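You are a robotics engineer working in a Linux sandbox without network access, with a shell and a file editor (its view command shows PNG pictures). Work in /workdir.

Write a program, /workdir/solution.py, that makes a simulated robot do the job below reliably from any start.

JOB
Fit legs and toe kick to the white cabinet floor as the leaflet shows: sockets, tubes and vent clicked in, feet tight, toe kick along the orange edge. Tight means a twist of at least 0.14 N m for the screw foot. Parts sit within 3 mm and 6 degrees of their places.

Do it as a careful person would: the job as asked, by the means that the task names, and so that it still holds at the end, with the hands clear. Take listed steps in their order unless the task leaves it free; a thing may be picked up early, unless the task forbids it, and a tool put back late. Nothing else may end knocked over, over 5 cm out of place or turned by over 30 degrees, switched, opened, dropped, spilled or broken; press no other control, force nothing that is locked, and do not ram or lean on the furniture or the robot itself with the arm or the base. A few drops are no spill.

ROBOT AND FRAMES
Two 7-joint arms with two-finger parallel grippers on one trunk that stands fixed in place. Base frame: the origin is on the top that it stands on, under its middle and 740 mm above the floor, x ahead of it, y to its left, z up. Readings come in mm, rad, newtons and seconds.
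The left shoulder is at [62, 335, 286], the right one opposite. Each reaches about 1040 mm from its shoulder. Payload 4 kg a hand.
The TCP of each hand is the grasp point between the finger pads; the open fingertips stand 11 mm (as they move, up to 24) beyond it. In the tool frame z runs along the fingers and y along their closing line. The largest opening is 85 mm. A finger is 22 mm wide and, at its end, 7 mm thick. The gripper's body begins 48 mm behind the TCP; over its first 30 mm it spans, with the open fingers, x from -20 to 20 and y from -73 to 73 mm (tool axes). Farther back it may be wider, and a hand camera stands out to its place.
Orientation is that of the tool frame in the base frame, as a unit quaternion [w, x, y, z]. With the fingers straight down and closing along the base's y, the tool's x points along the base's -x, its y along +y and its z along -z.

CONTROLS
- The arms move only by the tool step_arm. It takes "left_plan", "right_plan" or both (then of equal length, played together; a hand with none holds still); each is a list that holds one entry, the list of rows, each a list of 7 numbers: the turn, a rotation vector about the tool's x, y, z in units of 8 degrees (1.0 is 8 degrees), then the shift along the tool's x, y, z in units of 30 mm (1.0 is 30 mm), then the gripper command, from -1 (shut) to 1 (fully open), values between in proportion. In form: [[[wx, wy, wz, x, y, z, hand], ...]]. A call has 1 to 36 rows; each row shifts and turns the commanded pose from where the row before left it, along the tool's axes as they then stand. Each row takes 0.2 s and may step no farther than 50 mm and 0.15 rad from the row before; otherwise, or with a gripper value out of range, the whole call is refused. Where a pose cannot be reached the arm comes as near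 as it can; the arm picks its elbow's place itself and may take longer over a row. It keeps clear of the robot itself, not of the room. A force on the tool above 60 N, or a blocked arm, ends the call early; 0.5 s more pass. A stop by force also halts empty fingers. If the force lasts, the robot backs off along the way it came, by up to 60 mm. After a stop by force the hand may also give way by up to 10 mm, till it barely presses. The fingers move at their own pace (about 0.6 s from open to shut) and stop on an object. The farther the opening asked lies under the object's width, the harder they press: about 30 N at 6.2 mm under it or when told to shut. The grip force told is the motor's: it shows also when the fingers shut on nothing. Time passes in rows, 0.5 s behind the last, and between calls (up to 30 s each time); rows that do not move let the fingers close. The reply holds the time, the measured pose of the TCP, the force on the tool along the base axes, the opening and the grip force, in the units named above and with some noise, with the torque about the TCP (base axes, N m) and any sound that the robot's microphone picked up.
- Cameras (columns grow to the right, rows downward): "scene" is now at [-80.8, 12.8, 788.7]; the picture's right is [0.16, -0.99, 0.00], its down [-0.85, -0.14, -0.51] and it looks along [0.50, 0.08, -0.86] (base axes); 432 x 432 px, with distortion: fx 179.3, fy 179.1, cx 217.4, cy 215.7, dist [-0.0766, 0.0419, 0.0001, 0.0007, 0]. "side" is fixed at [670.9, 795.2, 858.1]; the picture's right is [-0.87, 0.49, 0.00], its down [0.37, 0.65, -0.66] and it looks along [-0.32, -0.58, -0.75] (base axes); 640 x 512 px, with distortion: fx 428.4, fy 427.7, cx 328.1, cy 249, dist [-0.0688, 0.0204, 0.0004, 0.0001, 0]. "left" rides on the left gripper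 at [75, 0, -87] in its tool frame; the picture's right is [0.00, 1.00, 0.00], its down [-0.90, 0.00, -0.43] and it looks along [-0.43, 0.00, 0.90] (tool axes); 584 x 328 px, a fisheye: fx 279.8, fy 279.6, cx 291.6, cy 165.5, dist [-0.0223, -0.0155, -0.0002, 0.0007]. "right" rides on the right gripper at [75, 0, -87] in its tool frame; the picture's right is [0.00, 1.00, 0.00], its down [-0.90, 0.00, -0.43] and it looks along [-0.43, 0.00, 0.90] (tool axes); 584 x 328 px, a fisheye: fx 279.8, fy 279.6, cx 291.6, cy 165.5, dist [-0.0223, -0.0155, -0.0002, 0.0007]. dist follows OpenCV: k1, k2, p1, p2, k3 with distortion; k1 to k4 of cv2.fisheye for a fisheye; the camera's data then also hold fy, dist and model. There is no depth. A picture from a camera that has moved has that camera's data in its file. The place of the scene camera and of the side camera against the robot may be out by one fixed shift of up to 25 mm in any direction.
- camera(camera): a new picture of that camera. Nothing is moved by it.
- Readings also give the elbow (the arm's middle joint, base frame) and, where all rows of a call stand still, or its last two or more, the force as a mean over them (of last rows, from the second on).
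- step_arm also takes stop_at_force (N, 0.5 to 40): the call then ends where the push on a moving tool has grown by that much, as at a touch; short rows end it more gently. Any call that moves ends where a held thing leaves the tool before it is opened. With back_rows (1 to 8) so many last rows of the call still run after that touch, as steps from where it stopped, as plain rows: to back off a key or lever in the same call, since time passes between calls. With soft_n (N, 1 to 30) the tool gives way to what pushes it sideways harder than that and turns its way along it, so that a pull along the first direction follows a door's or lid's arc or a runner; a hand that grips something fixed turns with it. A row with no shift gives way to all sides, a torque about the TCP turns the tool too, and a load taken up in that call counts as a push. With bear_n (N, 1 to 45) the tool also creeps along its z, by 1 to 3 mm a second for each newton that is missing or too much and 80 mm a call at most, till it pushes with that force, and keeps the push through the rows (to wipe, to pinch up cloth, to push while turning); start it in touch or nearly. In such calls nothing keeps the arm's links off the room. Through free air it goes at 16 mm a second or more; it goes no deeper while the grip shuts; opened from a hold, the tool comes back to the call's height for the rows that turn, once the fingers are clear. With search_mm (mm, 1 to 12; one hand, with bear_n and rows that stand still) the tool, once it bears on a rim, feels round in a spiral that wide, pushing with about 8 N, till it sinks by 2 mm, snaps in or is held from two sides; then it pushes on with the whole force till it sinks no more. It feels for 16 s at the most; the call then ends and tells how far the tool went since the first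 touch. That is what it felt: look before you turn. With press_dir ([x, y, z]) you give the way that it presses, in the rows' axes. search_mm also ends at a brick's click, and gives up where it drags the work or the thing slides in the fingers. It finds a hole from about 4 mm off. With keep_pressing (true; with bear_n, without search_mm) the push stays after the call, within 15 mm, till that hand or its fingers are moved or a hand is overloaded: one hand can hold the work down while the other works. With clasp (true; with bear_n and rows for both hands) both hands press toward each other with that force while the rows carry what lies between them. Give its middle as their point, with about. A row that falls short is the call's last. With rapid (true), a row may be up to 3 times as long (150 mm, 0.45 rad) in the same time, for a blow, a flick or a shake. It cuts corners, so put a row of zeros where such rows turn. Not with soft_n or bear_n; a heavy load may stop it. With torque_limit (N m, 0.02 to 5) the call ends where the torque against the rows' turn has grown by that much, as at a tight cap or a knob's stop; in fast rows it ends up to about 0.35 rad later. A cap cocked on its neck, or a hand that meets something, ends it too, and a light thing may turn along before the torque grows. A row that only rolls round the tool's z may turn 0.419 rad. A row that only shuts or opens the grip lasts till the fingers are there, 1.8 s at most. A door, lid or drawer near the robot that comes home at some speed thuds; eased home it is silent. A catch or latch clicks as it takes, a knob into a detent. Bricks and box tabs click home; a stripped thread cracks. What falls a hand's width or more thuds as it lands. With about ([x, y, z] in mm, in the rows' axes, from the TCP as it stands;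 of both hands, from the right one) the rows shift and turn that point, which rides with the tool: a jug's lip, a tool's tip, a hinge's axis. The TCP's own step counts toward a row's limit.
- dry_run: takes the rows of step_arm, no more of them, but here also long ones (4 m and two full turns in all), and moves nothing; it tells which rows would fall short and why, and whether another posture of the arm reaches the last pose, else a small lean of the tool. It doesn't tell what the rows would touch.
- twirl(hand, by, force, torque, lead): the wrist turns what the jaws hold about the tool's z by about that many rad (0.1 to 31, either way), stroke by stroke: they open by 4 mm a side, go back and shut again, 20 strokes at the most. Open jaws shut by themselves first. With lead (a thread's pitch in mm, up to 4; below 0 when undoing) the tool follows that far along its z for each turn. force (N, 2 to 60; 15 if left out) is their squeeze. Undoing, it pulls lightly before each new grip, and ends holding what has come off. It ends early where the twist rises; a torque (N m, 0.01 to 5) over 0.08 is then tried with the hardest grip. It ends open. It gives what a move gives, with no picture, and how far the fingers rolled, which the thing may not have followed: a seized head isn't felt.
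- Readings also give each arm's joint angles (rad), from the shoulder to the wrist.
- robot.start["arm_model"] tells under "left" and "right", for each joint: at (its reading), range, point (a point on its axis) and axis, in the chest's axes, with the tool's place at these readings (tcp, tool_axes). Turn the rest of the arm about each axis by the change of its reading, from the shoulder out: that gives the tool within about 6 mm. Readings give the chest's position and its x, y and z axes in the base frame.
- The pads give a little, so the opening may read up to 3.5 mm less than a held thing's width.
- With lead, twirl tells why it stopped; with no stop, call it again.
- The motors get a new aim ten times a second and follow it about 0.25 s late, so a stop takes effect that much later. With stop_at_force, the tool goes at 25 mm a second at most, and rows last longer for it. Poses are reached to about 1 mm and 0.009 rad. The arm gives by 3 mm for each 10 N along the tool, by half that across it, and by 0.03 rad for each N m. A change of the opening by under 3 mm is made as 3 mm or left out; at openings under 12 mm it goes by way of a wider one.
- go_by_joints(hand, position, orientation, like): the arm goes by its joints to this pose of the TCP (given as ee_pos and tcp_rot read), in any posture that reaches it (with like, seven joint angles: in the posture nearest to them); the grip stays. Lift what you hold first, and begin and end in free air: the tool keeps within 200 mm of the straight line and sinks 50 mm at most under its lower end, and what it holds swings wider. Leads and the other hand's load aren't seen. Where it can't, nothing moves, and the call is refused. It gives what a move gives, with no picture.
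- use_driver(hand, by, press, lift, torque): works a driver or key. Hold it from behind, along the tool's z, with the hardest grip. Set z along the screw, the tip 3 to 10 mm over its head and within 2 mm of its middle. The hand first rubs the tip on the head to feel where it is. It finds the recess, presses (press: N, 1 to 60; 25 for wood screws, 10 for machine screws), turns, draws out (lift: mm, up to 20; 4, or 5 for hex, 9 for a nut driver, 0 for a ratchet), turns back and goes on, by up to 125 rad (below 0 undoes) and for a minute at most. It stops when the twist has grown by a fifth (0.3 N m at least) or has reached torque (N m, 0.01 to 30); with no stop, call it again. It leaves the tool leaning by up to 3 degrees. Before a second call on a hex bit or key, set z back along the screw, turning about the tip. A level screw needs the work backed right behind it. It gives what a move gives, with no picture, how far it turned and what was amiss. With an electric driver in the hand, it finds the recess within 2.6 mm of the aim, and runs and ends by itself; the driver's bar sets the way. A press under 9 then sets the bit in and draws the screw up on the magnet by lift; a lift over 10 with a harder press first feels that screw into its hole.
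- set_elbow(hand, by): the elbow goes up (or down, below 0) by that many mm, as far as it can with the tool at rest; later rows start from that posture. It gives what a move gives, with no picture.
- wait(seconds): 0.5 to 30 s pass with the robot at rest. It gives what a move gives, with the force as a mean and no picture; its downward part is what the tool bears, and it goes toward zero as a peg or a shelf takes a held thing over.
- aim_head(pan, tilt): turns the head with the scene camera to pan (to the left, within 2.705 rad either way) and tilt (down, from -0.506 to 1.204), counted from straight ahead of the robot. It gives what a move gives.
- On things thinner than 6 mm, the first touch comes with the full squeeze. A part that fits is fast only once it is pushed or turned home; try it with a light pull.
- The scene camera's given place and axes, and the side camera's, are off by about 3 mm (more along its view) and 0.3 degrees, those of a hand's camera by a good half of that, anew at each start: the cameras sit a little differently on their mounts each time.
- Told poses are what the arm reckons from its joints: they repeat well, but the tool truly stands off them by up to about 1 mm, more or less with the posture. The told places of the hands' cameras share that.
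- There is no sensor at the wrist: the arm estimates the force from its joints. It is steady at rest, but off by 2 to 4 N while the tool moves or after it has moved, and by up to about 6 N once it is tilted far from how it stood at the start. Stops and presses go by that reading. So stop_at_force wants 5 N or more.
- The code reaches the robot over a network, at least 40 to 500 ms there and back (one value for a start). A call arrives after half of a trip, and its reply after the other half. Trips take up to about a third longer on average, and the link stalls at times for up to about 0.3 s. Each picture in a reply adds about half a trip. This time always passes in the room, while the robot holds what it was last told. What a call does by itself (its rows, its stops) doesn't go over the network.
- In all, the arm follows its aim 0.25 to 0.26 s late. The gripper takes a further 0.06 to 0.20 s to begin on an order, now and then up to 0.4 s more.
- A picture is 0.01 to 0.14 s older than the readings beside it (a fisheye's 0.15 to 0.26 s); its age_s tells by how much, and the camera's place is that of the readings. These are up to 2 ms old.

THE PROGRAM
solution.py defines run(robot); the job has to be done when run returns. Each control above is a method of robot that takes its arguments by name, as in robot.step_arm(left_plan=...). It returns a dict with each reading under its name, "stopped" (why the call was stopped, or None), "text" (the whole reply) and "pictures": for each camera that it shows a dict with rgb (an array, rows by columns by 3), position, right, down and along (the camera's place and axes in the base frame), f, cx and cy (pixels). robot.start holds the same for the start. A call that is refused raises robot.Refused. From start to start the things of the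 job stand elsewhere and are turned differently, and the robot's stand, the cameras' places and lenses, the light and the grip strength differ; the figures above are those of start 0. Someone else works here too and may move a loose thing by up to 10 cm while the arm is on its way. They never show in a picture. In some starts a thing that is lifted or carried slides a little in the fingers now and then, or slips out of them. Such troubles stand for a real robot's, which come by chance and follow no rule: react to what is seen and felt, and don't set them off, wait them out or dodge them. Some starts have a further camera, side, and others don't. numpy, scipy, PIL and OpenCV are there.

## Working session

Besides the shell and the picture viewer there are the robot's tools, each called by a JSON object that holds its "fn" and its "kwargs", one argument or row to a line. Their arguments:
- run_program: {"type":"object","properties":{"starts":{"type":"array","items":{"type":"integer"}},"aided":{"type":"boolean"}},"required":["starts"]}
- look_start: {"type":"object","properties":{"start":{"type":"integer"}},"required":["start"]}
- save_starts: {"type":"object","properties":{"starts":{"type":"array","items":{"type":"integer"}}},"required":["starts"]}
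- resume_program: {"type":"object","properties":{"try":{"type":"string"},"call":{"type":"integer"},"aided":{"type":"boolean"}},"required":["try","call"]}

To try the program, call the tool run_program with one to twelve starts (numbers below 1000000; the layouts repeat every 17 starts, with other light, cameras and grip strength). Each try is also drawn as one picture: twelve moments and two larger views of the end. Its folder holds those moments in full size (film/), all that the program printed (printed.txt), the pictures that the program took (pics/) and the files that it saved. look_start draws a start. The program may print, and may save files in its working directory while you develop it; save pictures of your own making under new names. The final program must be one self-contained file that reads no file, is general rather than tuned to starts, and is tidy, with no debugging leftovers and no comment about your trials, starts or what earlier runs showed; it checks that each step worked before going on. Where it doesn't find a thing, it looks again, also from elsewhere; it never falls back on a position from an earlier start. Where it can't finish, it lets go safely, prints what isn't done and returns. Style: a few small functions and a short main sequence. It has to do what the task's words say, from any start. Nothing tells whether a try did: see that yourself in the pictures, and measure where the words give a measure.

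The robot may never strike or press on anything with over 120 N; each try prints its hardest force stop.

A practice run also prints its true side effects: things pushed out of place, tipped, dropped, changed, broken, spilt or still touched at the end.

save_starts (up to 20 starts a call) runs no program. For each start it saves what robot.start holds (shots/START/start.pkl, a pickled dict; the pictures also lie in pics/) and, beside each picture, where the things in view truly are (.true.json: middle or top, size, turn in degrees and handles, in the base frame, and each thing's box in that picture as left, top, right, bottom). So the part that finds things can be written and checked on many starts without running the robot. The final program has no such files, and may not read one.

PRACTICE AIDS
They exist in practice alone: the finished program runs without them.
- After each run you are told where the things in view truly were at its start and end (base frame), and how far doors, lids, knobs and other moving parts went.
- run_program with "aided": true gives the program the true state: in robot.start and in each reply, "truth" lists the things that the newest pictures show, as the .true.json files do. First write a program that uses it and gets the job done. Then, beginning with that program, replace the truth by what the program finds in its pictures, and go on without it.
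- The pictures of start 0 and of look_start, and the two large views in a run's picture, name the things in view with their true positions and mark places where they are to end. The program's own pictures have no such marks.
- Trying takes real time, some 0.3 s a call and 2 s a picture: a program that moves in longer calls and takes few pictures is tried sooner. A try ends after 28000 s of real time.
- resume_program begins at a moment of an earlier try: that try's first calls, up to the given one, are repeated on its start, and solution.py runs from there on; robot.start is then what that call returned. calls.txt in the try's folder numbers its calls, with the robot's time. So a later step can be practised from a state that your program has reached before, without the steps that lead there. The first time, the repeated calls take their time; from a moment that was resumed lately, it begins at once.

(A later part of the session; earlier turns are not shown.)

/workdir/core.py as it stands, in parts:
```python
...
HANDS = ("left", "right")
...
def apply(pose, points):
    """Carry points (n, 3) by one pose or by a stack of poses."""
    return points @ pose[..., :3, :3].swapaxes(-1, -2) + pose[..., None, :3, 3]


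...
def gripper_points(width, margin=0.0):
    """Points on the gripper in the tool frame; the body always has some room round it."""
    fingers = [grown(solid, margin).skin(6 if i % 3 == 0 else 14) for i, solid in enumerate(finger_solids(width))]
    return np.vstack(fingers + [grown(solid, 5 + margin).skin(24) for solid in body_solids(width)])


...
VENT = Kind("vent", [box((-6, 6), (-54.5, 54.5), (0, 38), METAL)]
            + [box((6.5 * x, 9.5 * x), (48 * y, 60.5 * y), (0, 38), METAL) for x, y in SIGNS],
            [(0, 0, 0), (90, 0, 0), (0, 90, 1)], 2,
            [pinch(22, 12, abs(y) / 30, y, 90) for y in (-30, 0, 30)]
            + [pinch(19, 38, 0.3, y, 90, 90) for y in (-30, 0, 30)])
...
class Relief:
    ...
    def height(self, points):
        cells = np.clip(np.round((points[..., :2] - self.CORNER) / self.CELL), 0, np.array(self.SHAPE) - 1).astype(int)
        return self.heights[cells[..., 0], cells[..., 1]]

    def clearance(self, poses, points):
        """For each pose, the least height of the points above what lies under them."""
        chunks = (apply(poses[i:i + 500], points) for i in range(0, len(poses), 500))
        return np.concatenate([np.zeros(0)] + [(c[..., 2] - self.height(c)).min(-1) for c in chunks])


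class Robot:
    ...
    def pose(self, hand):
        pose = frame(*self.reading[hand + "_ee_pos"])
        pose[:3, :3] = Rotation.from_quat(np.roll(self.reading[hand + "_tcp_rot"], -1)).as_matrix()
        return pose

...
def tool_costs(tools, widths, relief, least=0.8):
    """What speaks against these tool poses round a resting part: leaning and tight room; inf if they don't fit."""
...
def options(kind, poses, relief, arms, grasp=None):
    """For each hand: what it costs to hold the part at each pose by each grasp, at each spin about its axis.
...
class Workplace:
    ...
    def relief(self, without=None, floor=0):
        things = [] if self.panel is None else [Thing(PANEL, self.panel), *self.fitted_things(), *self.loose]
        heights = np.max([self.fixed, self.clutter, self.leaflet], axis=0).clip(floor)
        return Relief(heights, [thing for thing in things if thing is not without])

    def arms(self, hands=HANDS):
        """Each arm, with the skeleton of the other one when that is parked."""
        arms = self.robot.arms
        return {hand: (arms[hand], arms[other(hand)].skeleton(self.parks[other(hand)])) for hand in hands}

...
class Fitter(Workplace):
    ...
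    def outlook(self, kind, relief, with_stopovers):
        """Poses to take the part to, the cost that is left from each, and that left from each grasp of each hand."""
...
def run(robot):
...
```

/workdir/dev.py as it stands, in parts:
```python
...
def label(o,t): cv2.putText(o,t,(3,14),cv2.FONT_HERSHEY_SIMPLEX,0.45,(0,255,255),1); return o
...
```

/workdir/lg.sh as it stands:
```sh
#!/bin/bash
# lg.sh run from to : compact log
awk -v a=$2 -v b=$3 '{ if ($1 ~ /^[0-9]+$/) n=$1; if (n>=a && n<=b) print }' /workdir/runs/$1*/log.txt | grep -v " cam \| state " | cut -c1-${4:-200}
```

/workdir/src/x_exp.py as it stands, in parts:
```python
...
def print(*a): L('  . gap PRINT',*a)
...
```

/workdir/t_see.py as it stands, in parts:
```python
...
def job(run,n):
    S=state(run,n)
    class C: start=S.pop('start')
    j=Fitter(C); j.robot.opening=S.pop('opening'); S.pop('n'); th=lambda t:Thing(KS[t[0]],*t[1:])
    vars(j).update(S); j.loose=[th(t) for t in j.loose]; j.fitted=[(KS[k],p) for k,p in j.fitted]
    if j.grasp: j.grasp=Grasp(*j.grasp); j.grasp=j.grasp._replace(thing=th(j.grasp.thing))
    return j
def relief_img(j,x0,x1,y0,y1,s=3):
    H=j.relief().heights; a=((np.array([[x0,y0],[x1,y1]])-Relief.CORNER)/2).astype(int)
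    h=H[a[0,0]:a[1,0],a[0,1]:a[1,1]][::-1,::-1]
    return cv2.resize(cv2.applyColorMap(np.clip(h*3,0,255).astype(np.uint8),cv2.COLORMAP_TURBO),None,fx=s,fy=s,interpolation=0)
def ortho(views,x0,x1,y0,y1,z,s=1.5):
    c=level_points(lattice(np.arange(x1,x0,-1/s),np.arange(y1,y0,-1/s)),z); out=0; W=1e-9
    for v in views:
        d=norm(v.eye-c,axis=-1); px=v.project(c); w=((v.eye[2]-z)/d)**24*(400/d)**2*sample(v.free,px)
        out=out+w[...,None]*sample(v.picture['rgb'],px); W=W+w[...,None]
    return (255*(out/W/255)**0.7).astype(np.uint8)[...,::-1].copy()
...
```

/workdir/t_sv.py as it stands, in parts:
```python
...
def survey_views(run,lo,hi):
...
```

```bash
cd /workdir && ./lg.sh 022_start30 340 485 210 | grep -v " go_b "; cat t_vent.py
```

```text
340 763 step l (227.1,310.1,138.1) F(-1,0,-3) w40.7  
  . gap after tube(225.0,299.4,62.0) yaw-0.8 up1.00 T(1.0,1.4,-0.0) y74.0 t0
  . choose 0.2 left foot(253.6,-290.4,21.7) yaw0.0 up1.00 T(3.6,1.6,-0.3) y-114.0 t0 fit=True w50 toolz(0.00,0.00,-1.00) hold(0,0,49) [4s]
343 769 step l (227.2,310.1,137.9) F(-1,0,-3) w60.7  
  . fit_resting 0.82 d(-3.0,-0.9,-0.0) foot(250.6,-291.4,21.7) yaw0.0 up1.00 T(0.6,0.6,-0.3) y-114.0 t0 
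349 785 step l (250.8,-291.7,48.7) F(1,2,1) w60.7 stop=12 
350 786 step l (250.9,-291.8,49.3) F(0,2,0) w50.4  
351 789 step l (250.2,-292.1,96.8) F(-0,1,-1) w17.6  stopp:row 9 (left): the held thing left the tool
  !! TROUBLE the foot has slipped out
  . gap PRINT Trying again: the foot has slipped out.
352 790 step l (250.3,-292.3,97.1) F(-0,1,-1) w59.6  
  . find foot 1.65(229,-243,-10) 1.21(384,-161,10) 0.60(400,-162,5) 0.50(388,-137,5) 0.43(375,-184,5) 0.42(233,-241,10) 0.41(237,-251,5) 
  . choose 0.3 left foot(387.0,-160.8,21.7) yaw0.0 up1.00 T(4.0,2.2,-0.3) y-90.0 t0 fit=True w50 toolz(0.00,-0.00,-1.00) hold(0,0,52) [4s]
359 804 step l (265.4,-232.1,226.0) F(0,1,-1) w60.1  
  . fit_resting 0.81 d(-3.4,-1.3,-0.0) foot(383.6,-162.1,21.7) yaw0.0 up1.00 T(0.6,0.9,-0.3) y-90.0 t0 
363 812 step l (382.9,-161.9,50.6) F(-0,0,-0) w59.6 stop=12 
364 814 step l (383.6,-162.3,51.8) F(-0,0,0) w49.3  
365 817 step l (383.4,-162.2,121.7) F(1,1,-2) w49.3  
  . fit_held d(-0.1,1.0,0.1)(-0.0,0.1,-0.0) foot(383.8,-161.4,90.7) yaw-0.3 up1.00 T(0.8,0.6,-0.3) y-90.0 t0 
  . destination foot(339.7,47.9,93.0) yaw44.2 up1.00 final=True q(0.8,0.3,-0.0,1.8,0.0,1.0,2.1) 
  . fit_resting 0.64 d(-0.2,-0.0,0.0) cabinet floor(282.1,173.6,9.0) yaw-0.8 up1.00 T(1.1,0.6,0.0) y-91.0 t0 
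  . fit_resting 0.64 d(-0.2,-0.0,0.0) cabinet floor(282.1,173.6,9.0) yaw-0.8 up1.00 T(1.1,0.6,0.0) y-91.0 t0 
  . hover foot(339.6,48.0,162.8) yaw44.0 up1.00 T(0.6,1.0,-0.2) y-46.0 t0
371 826 step l (339.7,47.2,154.9) F(-0,2,0) w49.3 stop=9 
372 830 step l (339.8,46.9,132.2) F(0,0,1) w49.3 stop=9 stopp:row 15 (left): F
373 832 step l (339.9,46.6,132.1) F(-2,2,12) w49.3 bear=12 
374 895 twir l (339.0,46.6,127.3) F(-1,1,-1) w73.3 by=24 forc=20 torq=0.22 lead=3.0 finge:14.312 strok:6
375 934 twir l (338.7,48.2,126.1) F(-1,1,0) w73.3 by=24 forc=20 torq=0.22 lead=3.0 stopp:the twist at the wrist rose to the torque asked for finge:4.276 strok:4
  . gap screw_in (-0.9,-0.3,2.9) clicks 0
376 935 step l (338.7,48.2,126.1) F(-1,1,0) w61.2  
377 937 step l (337.2,48.5,196.7) F(0,0,-1) w61.2  
  . gap after foot(339.4,47.8,93.0) yaw-0.8 up1.00 T(0.4,-0.2,-0.0) y-44.0 t1
  . choose 0.5 right foot(420.3,-303.0,21.7) yaw0.0 up1.00 T(4.3,2.0,-0.3) y3.0 t0 fit=True w50 toolz(-0.00,0.00,-1.00) hold(0,0,49) 
382 947 step r (181.3,-603.3,339.6) F(0,0,-1) w60.5  
  . fit_resting 0.90 d(-3.6,-1.8,0.0) foot(416.6,-304.8,21.7) yaw0.0 up1.00 T(0.6,0.2,-0.3) y3.0 t0 
386 956 step r (416.0,-304.1,49.2) F(1,-0,1) w60.5 stop=12 
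387 958 step r (416.1,-304.1,49.5) F(1,-0,2) w49.5  
388 961 step r (416.0,-304.8,119.0) F(-1,0,-3) w49.5  
  . fit_held d(0.0,-0.7,0.1)(-0.0,0.1,0.0) foot(416.6,-304.1,90.9) yaw0.2 up1.00 T(0.6,-0.1,-0.1) y3.0 t0 
  . destination foot(221.4,49.4,93.0) yaw104.2 up1.00 final=True q(1.2,0.4,-0.0,1.8,0.0,1.0,0.7) 
  . fit_resting 0.52 d(0.6,0.7,0.0) cabinet floor(282.7,174.3,9.0) yaw-0.8 up1.00 T(1.7,1.3,0.0) y-91.0 t0 
  . fit_resting 0.52 d(0.6,0.7,0.0) cabinet floor(282.7,174.3,9.0) yaw-0.8 up1.00 T(1.7,1.3,0.0) y-91.0 t0 
  . hover foot(221.4,49.2,162.8) yaw104.3 up1.00 T(0.4,0.2,-0.2) y107.0 t0
394 971 step r (222.8,50.1,152.4) F(0,-1,2) w49.5 stop=9 
395 975 step r (222.3,49.3,130.0) F(-1,-1,1) w49.5 stop=9 stopp:row 15 (right): F
396 977 step r (222.3,49.4,129.9) F(-4,-4,12) w49.5 bear=12 
397 1042 twir r (221.4,49.5,125.9) F(-3,-1,-1) w73.3 by=24 forc=20 torq=0.22 lead=3.0 finge:16.755 strok:6
398 1068 twir r (220.8,49.2,125.4) F(1,-2,-1) w73.3 by=24 forc=20 torq=0.22 lead=3.0 stopp:the twist at the wrist rose to the torque asked for finge:1.972 strok:3
  . gap screw_in (-0.4,-0.6,4.5) clicks 0
399 1069 step r (220.9,49.2,125.4) F(1,-2,-1) w60.5  
400 1071 step r (220.2,50.0,195.4) F(0,2,-0) w60.5  
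  . gap after foot(222.0,50.1,93.0) yaw-0.8 up1.00 T(3.0,1.1,-0.0) y107.0 t0
  . choose 1.9 right foot(77.5,207.8,21.7) yaw0.0 up1.00 T(-2.5,-0.2,-0.3) y-82.0 t0 fit=False w50 toolz(-0.22,0.13,-0.97) hold(3,-2,49) [6s]
403 1080 step r (220.3,49.7,194.8) F(0,2,-0) w60.5  
  . fit_resting 0.89 d(4.5,1.0,-0.0) foot(81.9,208.8,21.7) yaw0.0 up1.00 T(1.9,0.8,-0.3) y-82.0 t0 
407 1087 step r (83.4,207.2,49.0) F(-2,-0,1) w60.5 stop=12 
408 1089 step r (84.2,207.8,49.8) F(-3,0,0) w50.4  
409 1092 step r (84.2,206.8,118.9) F(-2,0,-3) w50.4  
  . fit_held d(-0.6,-0.2,0.2)(0.0,0.1,0.0) foot(81.9,208.5,90.6) yaw-0.1 up1.00 T(0.9,0.5,-0.4) y-83.0 t1 
  . destination foot(282.7,174.3,39.7) yaw0.0 up1.00 final=False q(1.0,0.7,0.0,1.4,-0.3,1.1,-1.4) 
415 1101 step r (285.4,173.0,81.6) F(-1,0,-0) w50.4 stop=8 
416 1104 step r (285.0,172.3,68.0) F(-2,0,1) w50.4 stop=6 
417 1105 step r (285.1,172.4,66.8) F(-2,2,-0) w60.7  
418 1107 step r (284.8,172.5,137.4) F(-1,1,-3) w60.7  
  . gap after foot(222.0,50.1,93.0) yaw-0.8 up1.00 T(3.0,1.1,-0.0) y107.0 t0
  . choose 0.0 right foot(282.7,174.3,39.7) yaw0.0 up1.00 T(1.7,0.3,-0.3) y-83.0 t0 fit=True w50 toolz(-0.00,0.00,-1.00) hold(0,0,49) 
421 1111 step r (284.6,172.2,136.7) F(-1,1,-3) w60.7  
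  . fit_resting 0.85 d(0.3,0.6,-0.0) foot(283.0,174.9,39.7) yaw0.0 up1.00 T(2.0,0.9,-0.3) y-83.0 t0 
425 1117 step r (283.3,175.3,66.5) F(-1,0,2) w60.7 stop=12 
426 1119 step r (282.7,175.0,66.8) F(-0,1,1) w50.4  
427 1122 step r (283.1,175.0,137.2) F(1,0,-3) w50.4  
  . fit_held d(-1.6,-0.4,-0.1)(-0.0,0.0,-0.0) foot(282.2,175.9,109.4) yaw0.3 up1.00 T(0.2,0.9,-0.6) y-83.0 t0 
  . destination foot(225.5,300.1,93.0) yaw-15.8 up1.00 final=True q(1.3,0.9,0.0,0.8,-0.0,1.5,-2.1) 
  . fit_resting 0.47 d(0.7,-0.5,-0.0) cabinet floor(283.4,173.8,9.0) yaw-1.5 up1.00 T(2.4,0.8,0.0) y-91.0 t0 
  . fit_resting 0.47 d(0.7,-0.5,-0.0) cabinet floor(283.4,173.8,9.0) yaw-1.5 up1.00 T(2.4,0.8,0.0) y-91.0 t0 
  . hover foot(225.4,300.3,162.7) yaw-15.5 up1.00 T(0.4,1.3,-0.3) y-99.0 t0
433 1131 step r (228.0,298.4,151.4) F(-2,1,3) w50.4 stop=9 
434 1135 step r (227.7,299.0,128.2) F(-2,-0,1) w50.4 stop=9 stopp:row 17 (right): F
435 1137 step r (227.8,299.0,128.2) F(-4,-3,12) w50.4 bear=12 
436 1197 twir r (226.6,300.1,124.9) F(-1,0,1) w73.7 by=24 forc=20 torq=0.22 lead=3.0 finge:13.265 strok:5
437 1237 twir r (225.9,299.0,123.8) F(-1,-1,-2) w73.9 by=24 forc=20 torq=0.22 lead=3.0 stopp:the twist at the wrist rose to the torque asked for finge:5.341 strok:4
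  . gap screw_in (-3.7,-0.6,3.8) clicks 0
438 1238 step r (225.9,299.0,123.8) F(-1,-0,-2) w60.7  
439 1240 step r (226.1,297.9,193.9) F(-2,-0,-3) w60.7  
  . gap after foot(227.7,300.3,93.0) yaw-1.5 up1.00 T(1.7,0.3,-0.0) y-98.0 t0
  !! TROUBLE no way to grasp a foot
  . gap PRINT Trying again: no way to grasp a foot.
  . find toe kick 1.20(466,-118,10) 0.86(466,-145,10) 0.82(466,-84,10) 
  . find foot 1.39(229,-243,-10) 0.61(338,48,-10) 0.39(463,30,-10) 0.32(409,240,5) 0.27(419,299,5) 0.27(399,232,0) 0.20(466,-283,5) [6s]
  . find vent 0.77(350,-185,0) 0.64(309,-143,0) 0.62(94,755,10) 0.61(55,755,10) 0.60(20,755,10) 0.54(337,780,0) 0.47(413,285,0) [5s]
  . take_stock toe (466,-119,50); foot(229,-244,22); vent(351,-185,10) [14s]
  !! TROUBLE no way to grasp a foot
  . gap PRINT Trying again: no way to grasp a foot.
from dev import *
import time
class C: pass
i=int(sys.argv[1])
c=C(); c.start=pickle.load(open(f'shots/{i}/start.pkl','rb')); W=Fitter(c); T=truths(i)
W.panel=[t for t in T if t.kind is PANEL][0].pose; W.clutter[:]=0; W.leaflet[:]=0
for k in (SOCKET,CLIP,TUBE,FOOT,BOARD): W.fitted+=[(k,p) for p in W.free_places(k)]
v=Thing(VENT,frame(500,560,0,30)@VENT.rests[1]); W.loose=[v]
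R=W.relief(v); holds,widths,gc=VENT.grasps
print(len(holds),may_fit_with(VENT,holds,widths).sum())
stops,dr=W.stopovers(VENT,R); print(len(stops),[p[:3,3].round() for p in stops[::8]])
t=time.time(); poses,left,on=W.outlook(VENT,R,True); print(left,time.time()-t)
O=options(VENT,poses,R,W.arms())
for j,p in enumerate(poses):
    print(j,p[2,:3].round(1),[(h,int(np.isfinite(O[h].costs[j].min(1))[widths<20].sum()),int(np.isfinite(O[h].costs[j].min(1))[widths>20].sum())) for h in HANDS])
    if j>22: break
```

```bash
cd /workdir && grep -n " cam " runs/022_start25/log.txt | awk -F'[: ]' '$2>490 && $2<650 {printf "%s ", $2}'; cat > t1.py <<'E'
from t_sv import *
vs,j=survey_views('022_start25',492,645)
ims=[label((255*(v.picture['rgb'][...,::-1]/255.)**0.75).astype(np.uint8)[:,60:520].copy(),str(v.n)) for v in vs]
print(len(ims))
ims=ims[:12]
cv2.imwrite('v/a.png',np.vstack([np.hstack(ims[i:i+3]) for i in range(0,12,3)]))
E
python3 t1.py
```

```text
498 503 508 512 518 525 530 535 538 551 557 561 566 570 573 586 592 596 601 604 607 621 627 631 636 639 642 27
```

View /workdir/v/a.png

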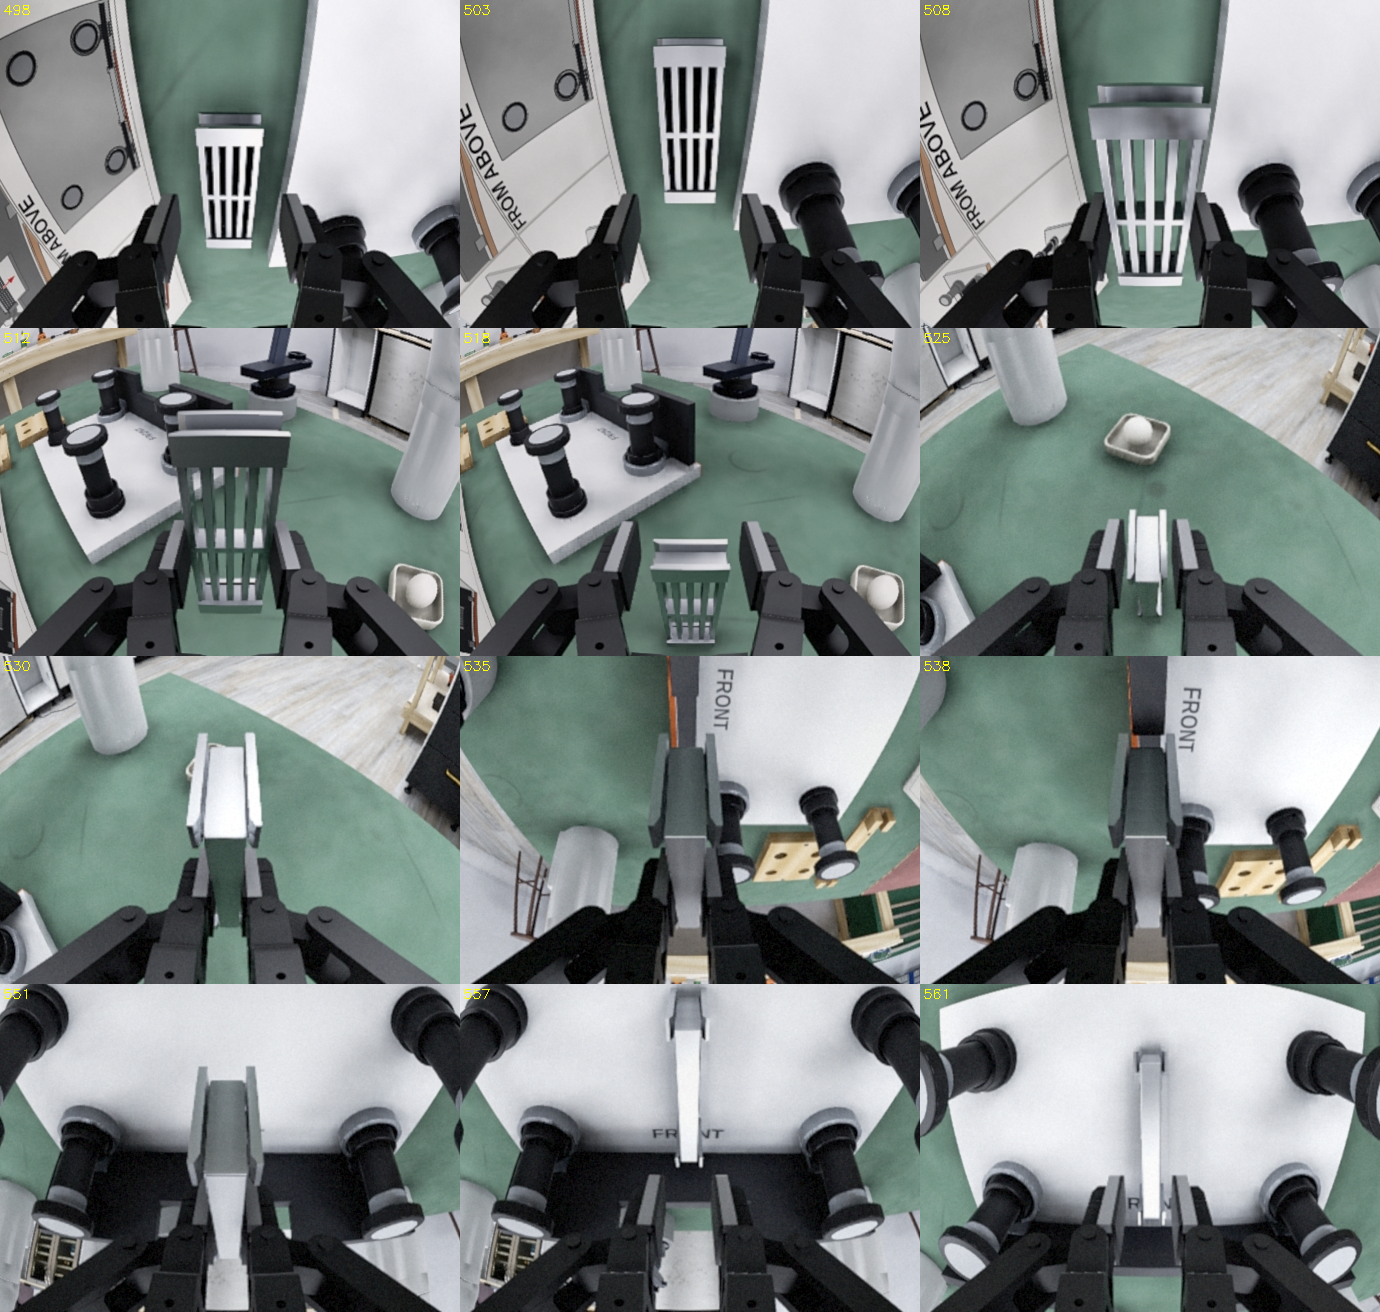

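```bash
cd /workdir && grep -n "chamfer_is_down" runs/0*/log.txt | cut -c1-100; cat > t1.py <<'E'
from t_sv import *
rows=[]
for f in sorted(glob.glob('runs/02*/log.txt')):
    L=open(f).read().split('\n'); run=f.split('/')[1]
    for i,l in enumerate(L):
        if 'chamfer_is_down' in l:
            ns=[int(x.split()[0]) for x in L[i-6:i+40] if re.match(r'\d+ cam',x)][:4]
            try: vs,j=survey_views(run,ns[0],ns[-1])
            except Exception as e: print(run,e); continue
            ims=[]
            for k,v in enumerate(vs[:4]):
                im=(255*(v.picture['rgb'][...,::-1]/255.)**0.9).astype(np.uint8)
                c=im[85:165,242:342] if k==0 else im[10:90,242:342] if k==1 else im[60:180,217:367]
                ims.append(label(cv2.resize(c,(350,280),interpolation=cv2.INTER_CUBIC),run[3:]+' %d '%v.n+l.split()[2]))
            rows.append(np.hstack(ims))
cv2.imwrite('v/a.png',np.vstack(rows[:5]))
E
python3 t1.py
```

```text
runs/022_start17/log.txt:609:  . chamfer_is_down False 
runs/022_start21/log.txt:640:  . chamfer_is_down True 
runs/022_start22/log.txt:623:  . chamfer_is_down False 
runs/022_start25/log.txt:620:  . chamfer_is_down True 
```

View /workdir/v/a.png

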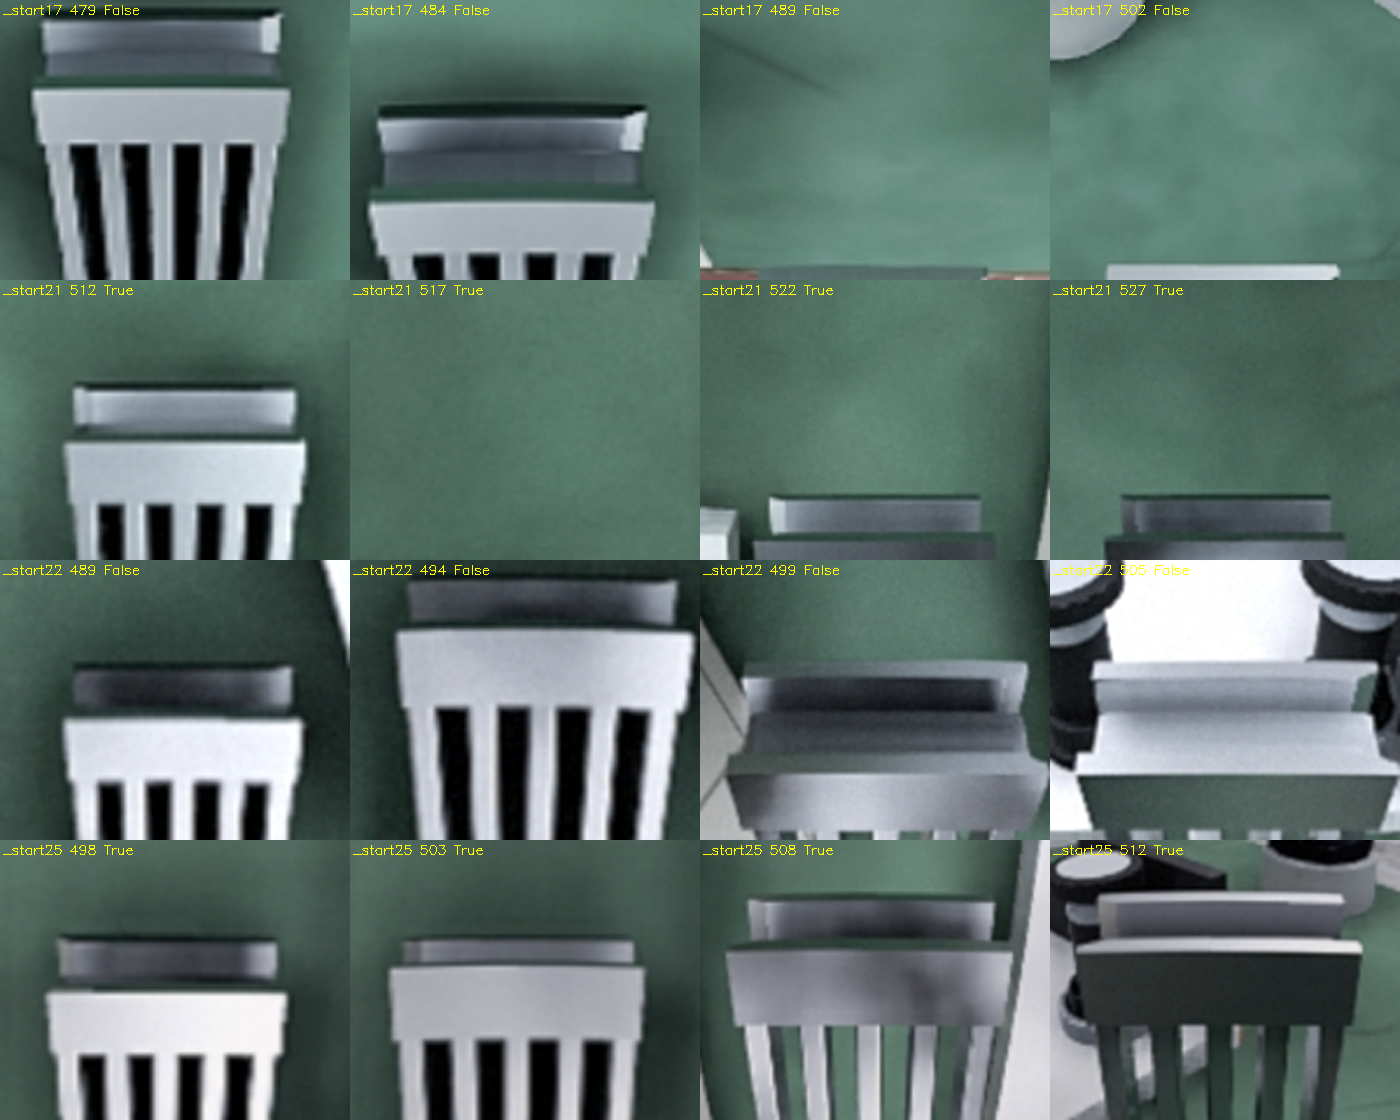

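```bash
cd /workdir && cat > t1.py <<'E'
from t_sv import *
ims=[]
for r,n in (('022_start28',455),('022_start31',423)):
    j=job(r,n); v=[t for t in j.loose if t.kind is VENT][0]; print(v.pose[:3,:3].round(2),v.middle)
    R=j.relief(v); holds,widths,gc=VENT.grasps
    tools=v.pose@holds; c=tool_costs(tools,widths,R); print('tool ok',np.isfinite(c).sum())
    O=options(VENT,[v.pose],R,j.arms()); print({h:np.isfinite(O[h].costs).sum() for h in HANDS})
    cl=np.vstack([gripper_points(48.0)]); sel=np.flatnonzero((widths>20)&(tools[:,2,2]<-0.3))
    cle=R.clearance(tools[sel],cl)
    for i in np.argsort(-cle)[:4]:
        P=apply(tools[sel[i]],cl); k=(P[:,2]-R.height(P)).argmin(); print(cle[i].round(1),tools[sel[i]][:3,2],tools[sel[i]][:3,3],P[k],cl[k])
    poses,left,on=j.outlook(VENT,R,True); print(left.round(1)); print({h:on[h][widths>20].min() for h in HANDS})
    a=relief_img(j,300,650,0,450,2); vs,_=survey_views(r,n,n+42)
    b=ortho(vs,300,650,0,450,10,1.0); ims.append(np.hstack([a,b]))
cv2.imwrite('v/a.png',np.vstack(ims))
E
python3 t1.py
```

```text
Traceback (most recent call last):
  File "/workdir/t1.py", line 4, in <module>
    j=job(r,n); v=[t for t in j.loose if t.kind is VENT][0]; print(v.pose[:3,:3].round(2),v.middle)
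                  ~~~~~~~~~~~~~~~~~~~~~~~~~~~~~~~~~~~~~~^^^
IndexError: list index out of range
```

View /workdir/v/a.png

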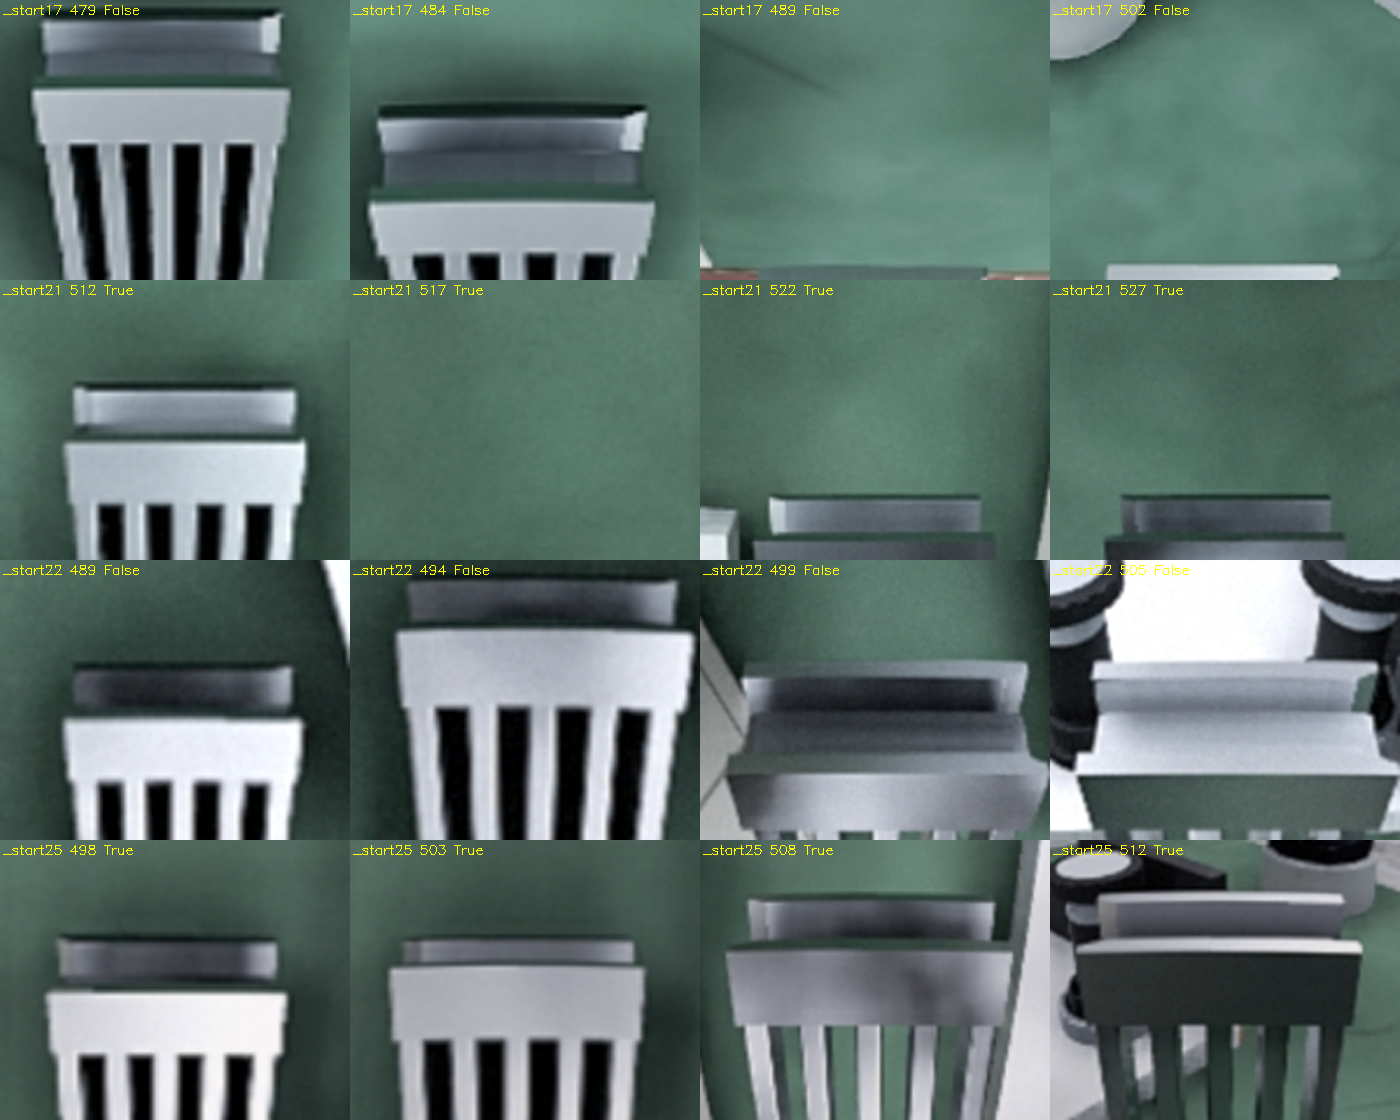

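```bash
cd /workdir && ls runs/022_start28/state_4* runs/022_start31/state_4*; sed -i "s/j=job(r,n); v=/j=job(r,max(k for k in [int(f.split('_')[-1][:-3]) for f in glob.glob(f'runs\/{r}\/state_*')] if k<n-5)); v=/" t1.py; python3 t1.py
```

```text
runs/022_start28/state_408.pk
runs/022_start28/state_419.pk
runs/022_start28/state_428.pk
runs/022_start28/state_455.pk
runs/022_start28/state_494.pk
runs/022_start31/state_423.pk
runs/022_start31/state_462.pk
[[ 0.   -0.13  0.99]
 [ 0.    0.99  0.13]
 [-1.    0.    0.  ]] [493.31 234.3    9.5 ]
tool ok 0
{'left': np.int64(0), 'right': np.int64(0)}
-8.0 [ 0.03 -0.26 -0.97] [488.72 269.44  29.8 ] [560.5  314.39  64.87] [ 25.  77. -43.]
-8.0 [ 0.03 -0.26 -0.97] [488.72 269.44  29.8 ] [560.5  314.39  64.87] [-25. -77. -43.]
-10.4 [ 0.03 -0.26 -0.97] [488.8  268.8   27.39] [560.58 313.75  62.45] [-25. -77. -43.]
-10.4 [ 0.03 -0.26 -0.97] [488.8  268.8   27.39] [560.58 313.75  62.45] [ 25.  77. -43.]
[ 0.   1.8  1.8  1.8  1.8 10.1  9.8  7.7  9.8 10.1  9.8  7.8  9.8  6.8  6.8  5.4  6.8  6.8  6.8  3.9  6.8  1.8  1.8  1.8  1.8  9.1  9.2  8.5  9.8  9.5  8.7  8.2  9.5
  6.8  4.3  4.7  5.6  6.8  4.8  3.9  6.8]
{'left': np.float64(4.206622711232151), 'right': np.float64(4.206622711232151)}
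[[ 0.   -0.15  0.99]
 [ 0.    0.99  0.15]
 [-1.    0.    0.  ]] [467.96 221.46   9.5 ]
tool ok 0
{'left': np.int64(0), 'right': np.int64(0)}
-7.3 [-0.04  0.26 -0.97] [473.31 186.43  29.8 ] [440.54 192.36  10.73] [-5.5  31.5  21.22]
-7.3 [-0.04  0.26 -0.97] [473.31 186.43  29.8 ] [440.54 192.36  10.73] [  5.5  -31.5   21.22]
-8.7 [ 0. -0. -1.] [472.48 191.8   30.52] [439.69 197.93   9.3 ] [-11.    31.5   21.22]
-8.7 [ 0. -0. -1.] [472.48 191.8   30.52] [439.69 197.93   9.3 ] [ 11.   -31.5   21.22]
[0.  1.8 1.8 1.8 1.8 8.6 8.5 7.9 9.5 9.  8.1 8.1 9.4 6.8 4.3 4.7 5.6 6.8 4.8 3.9 6.8]
{'left': np.float64(4.206622711232152), 'right': np.float64(4.261453846793758)}
```

View /workdir/v/a.png

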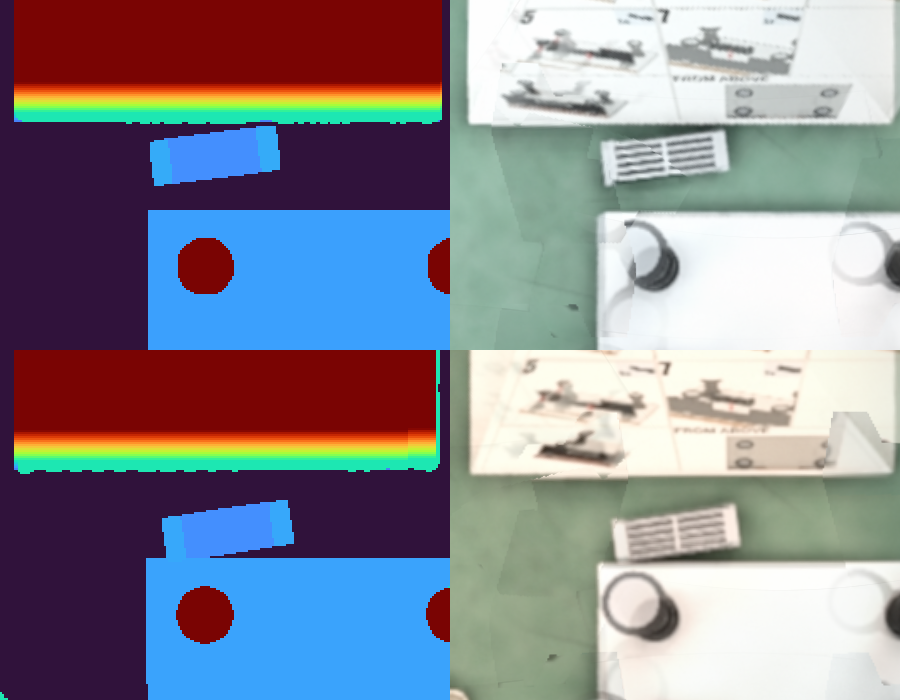

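```bash
cd /workdir && for d in runs/021* runs/022*; do echo "${d##*/}: $(grep -m1 'find vent' $d/log.txt | cut -c14-110) | $(grep -m1 'find clip' $d/log.txt | cut -c14-70)"; done; for d in runs/022*; do echo "${d##*/}: $(grep -m1 'find sock' $d/log.txt | cut -c16- | sed 's/([^)]*)//g' | cut -c1-30) | $(grep -m1 'find tube' $d/log.txt | cut -c14-| sed 's/([^)]*)//g'| cut -c1-30) | $(grep -m1 'find foot' $d/log.txt | cut -c14-| sed 's/([^)]*)//g'| cut -c1-30)"; done; grep -h "TROUBLE" runs/022*/log.txt | sort | uniq -c | cut -c1-120
```

```text
021_start13:  0.85(350,-72,0) 0.79(350,-186,0) 0.70(425,276,0) 0.70(-9,-444,10) 0.65(-45,-444,10) 0.63(342,-65 |  1.31(470,553,10) 1.21(413,417,10) 0.55(508,501,10) 0.45(
021_start2:  1.08(495,80,10) 0.77(504,79,0) 0.56(153,-257,0) 0.56(-60,-226,10) 0.56(492,103,0) 0.56(85,616,10 |  1.01(425,283,10) 1.00(566,395,10) 0.46(327,461,10) 0.43(
021_start4:  0.99(432,326,0) 0.74(-7,-443,10) 0.72(432,307,0) 0.66(430,358,0) 0.66(-38,-443,10) 0.58(19,-443, |  1.08(465,530,10) 0.93(340,416,10) 0.48(257,640,10) 0.45(
021_start5:  0.98(484,106,0) 0.64(-63,-247,10) 0.62(-60,478,10) 0.61(370,-376,0) 0.57(303,-487,0) 0.56(59,617 |  1.27(408,419,10) 1.02(396,257,10) 0.48(303,465,10) 0.45(
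021_start6:  1.10(478,153,0) 0.74(479,127,0) 0.71(476,187,0) 0.62(-60,523,10) 0.62(-60,476,10) 0.60(593,-64,1 |  1.13(443,489,10) 0.95(459,305,10) 0.55(384,459,10) 0.47(
021_start7:  0.99(485,289,10) 0.80(404,-120,0) 0.79(404,-234,0) 0.63(484,295,0) 0.61(-61,509,10) 0.57(-58,-88 |  1.45(446,476,10) 1.22(404,352,10) 0.49(500,442,10) 0.43(
022_start17:  1.49(563,502,0) 0.88(400,-122,0) 0.88(400,-236,0) 0.64(410,-112,10) 0.61(-62,-250,10) 0.61(-62,- |  1.43(419,457,10) 1.41(395,645,10) 0.49(325,489,10) 0.48(
022_start21:  1.07(430,326,0) 0.74(-6,-443,10) 0.73(431,308,0) 0.61(174,-37,0) 0.52(571,755,10) 0.51(371,755,1 |  1.42(463,533,10) 1.09(338,417,10) 0.49(288,619,10) 0.48(
022_start22:  1.03(485,103,0) 0.86(402,-223,0) 0.67(445,-300,0) 0.64(-60,395,10) 0.61(-60,425,10) 0.56(56,614, |  1.35(409,415,10) 1.18(398,255,10) 0.48(305,461,10) 0.48(
022_start23:  1.18(479,154,0) 0.74(481,126,0) 0.74(478,184,0) 0.61(-60,515,10) 0.61(-60,460,10) 0.59(513,614,1 |  1.32(457,306,10) 1.12(442,489,10) 0.48(284,477,10) 0.46(
022_start25:  1.01(473,6,0) 0.84(401,-433,0) 0.69(151,-669,10) 0.63(-60,-501,10) 0.59(-60,-568,10) 0.55(260,-3 |  1.10(82,129,10) 0.49(265,340,10) 0.47(515,211,10) 0.43(2
022_start27:  1.04(482,174,0) 0.67(478,202,0) 0.61(-60,509,10) 0.61(-59,476,10) 0.61(-60,542,10) 0.59(167,-221 |  1.17(592,516,10) 1.14(414,443,10) 0.50(343,624,10) 0.45(
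022_start28:  1.19(493,234,0) 0.79(401,-123,0) 0.75(489,264,0) 0.60(-60,-255,10) 0.57(-60,-288,10) 0.55(-60,-2 |  1.41(545,509,10) 1.23(426,355,10) 0.48(354,655,10) 0.45(
022_start29:  0.89(439,186,10) 0.81(445,184,0) 0.67(651,364,10) 0.64(433,157,0) 0.60(58,-579,10) 0.58(444,213, |  0.51(168,511,10) 0.49(161,475,10) 0.45(259,490,10) 0.43(
022_start30:  0.72(6,-444,10) 0.72(353,-70,0) 0.68(432,276,0) 0.65(429,271,10) 0.59(194,-85,0) 0.55(349,757,10 |  1.35(418,418,10) 1.29(475,555,10) 0.54(512,502,10) 0.47(
022_start31:  0.97(467,221,0) 0.65(-59,-87,10) 0.61(-61,550,10) 0.57(95,-162,0) 0.56(-60,-196,10) 0.56(152,-24 |  1.20(375,532,10) 1.19(427,369,10) 0.43(513,414,10) 0.42(
022_start32:  0.83(433,47,10) 0.72(442,46,0) 0.70(350,-275,0) 0.57(223,-472,0) 0.57(37,-624,10) 0.57(74,-624,1 |  1.24(385,349,10) 1.07(167,262,10) 0.46(288,414,10) 0.41(
022_start33:  0.97(460,-11,10) 0.73(17,437,0) 0.70(465,-12,0) 0.70(22,429,10) 0.55(-60,-178,10) 0.54(101,-602, |  0.88(528,273,10) 0.87(433,113,10) 0.45(359,224,10) 0.44(
022_start17:  1.52 1.49 1.44 1.41 0.66 0.65 |  1.60 1.57 1.52 1.28 0.80 0.52 |  1.55 1.54 1.47 1.27 
022_start21:  1.44 1.40 1.36 1.33 0.76 0.65 |  1.51 1.41 1.32 1.14 0.61 0.52 |  1.26 1.18 1.18 1.12 
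022_start22:  1.47 1.46 1.46 1.42 0.73 0.71 |  1.73 1.50 1.50 1.45 0.56 0.55 |  1.57 1.50 1.33 1.03 0.42 
022_start23:  1.46 1.44 1.39 1.39 0.69 0.64 |  1.74 1.58 1.55 1.39 0.45 0.43 |  1.30 1.28 1.24 0.99 
022_start25:  1.30 1.28 1.22 1.11 0.88 0.74 |  1.72 1.59 1.58 1.32 0.67 0.49 |  1.57 1.48 1.24 1.17 
022_start27:  1.41 1.35 1.33 1.25 0.75 0.73 |  1.50 1.38 1.35 1.33 0.61 0.55 |  1.34 1.27 1.25 1.22 
022_start28:  1.50 1.43 1.41 1.40 0.68 0.58 |  1.44 1.36 1.32 1.29 0.69 0.52 |  1.59 1.50 1.44 1.30 
022_start29:  1.53 1.39 1.29 1.25 0.72 0.65 |  1.61 1.33 1.27 1.26 0.78 0.41 |  1.27 1.26 1.13 1.11 
022_start30:  1.36 1.35 1.25 1.18 0.67 0.66 |  1.43 1.38 1.17 1.00 0.56 0.47 |  1.47 1.41 1.33 1.20 
022_start31:  1.44 1.32 1.28 1.24 0.79 0.71 |  1.55 1.55 1.38 1.29 0.51 0.51 |  1.41 1.25 1.22 1.11 
022_start32:  1.58 1.40 1.29 1.26 0.75 0.72 |  1.60 1.49 1.41 1.37 0.65 0.60 |  1.40 1.23 1.10 1.07 
022_start33:  1.41 1.36 1.29 1.29 0.80 0.69 |  1.54 1.43 1.42 1.37 0.69 0.50 |  1.19 1.10 1.05 1.04 
      4   !! TROUBLE no way to grasp a foot
      1   !! TROUBLE no way to grasp a tube
      9   !! TROUBLE no way to grasp a vent
      1   !! TROUBLE the arm fell short
      1   !! TROUBLE the arm stopped on its way: stopped (left hand): the held thing left the tool; the commanded pose i
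      3   !! TROUBLE the arm stopped on its way: stopped (right hand): the held thing left the tool; the commanded pose 
      2   !! TROUBLE the clip does not go all the way down
      2   !! TROUBLE the fingers did not get hold of the socket
      2   !! TROUBLE the fingers did not get hold of the tube
      1   !! TROUBLE the foot has slipped out
      4   !! TROUBLE the socket did not click
      1   !! TROUBLE the socket has slipped out
      4   !! TROUBLE the vent did not click
```

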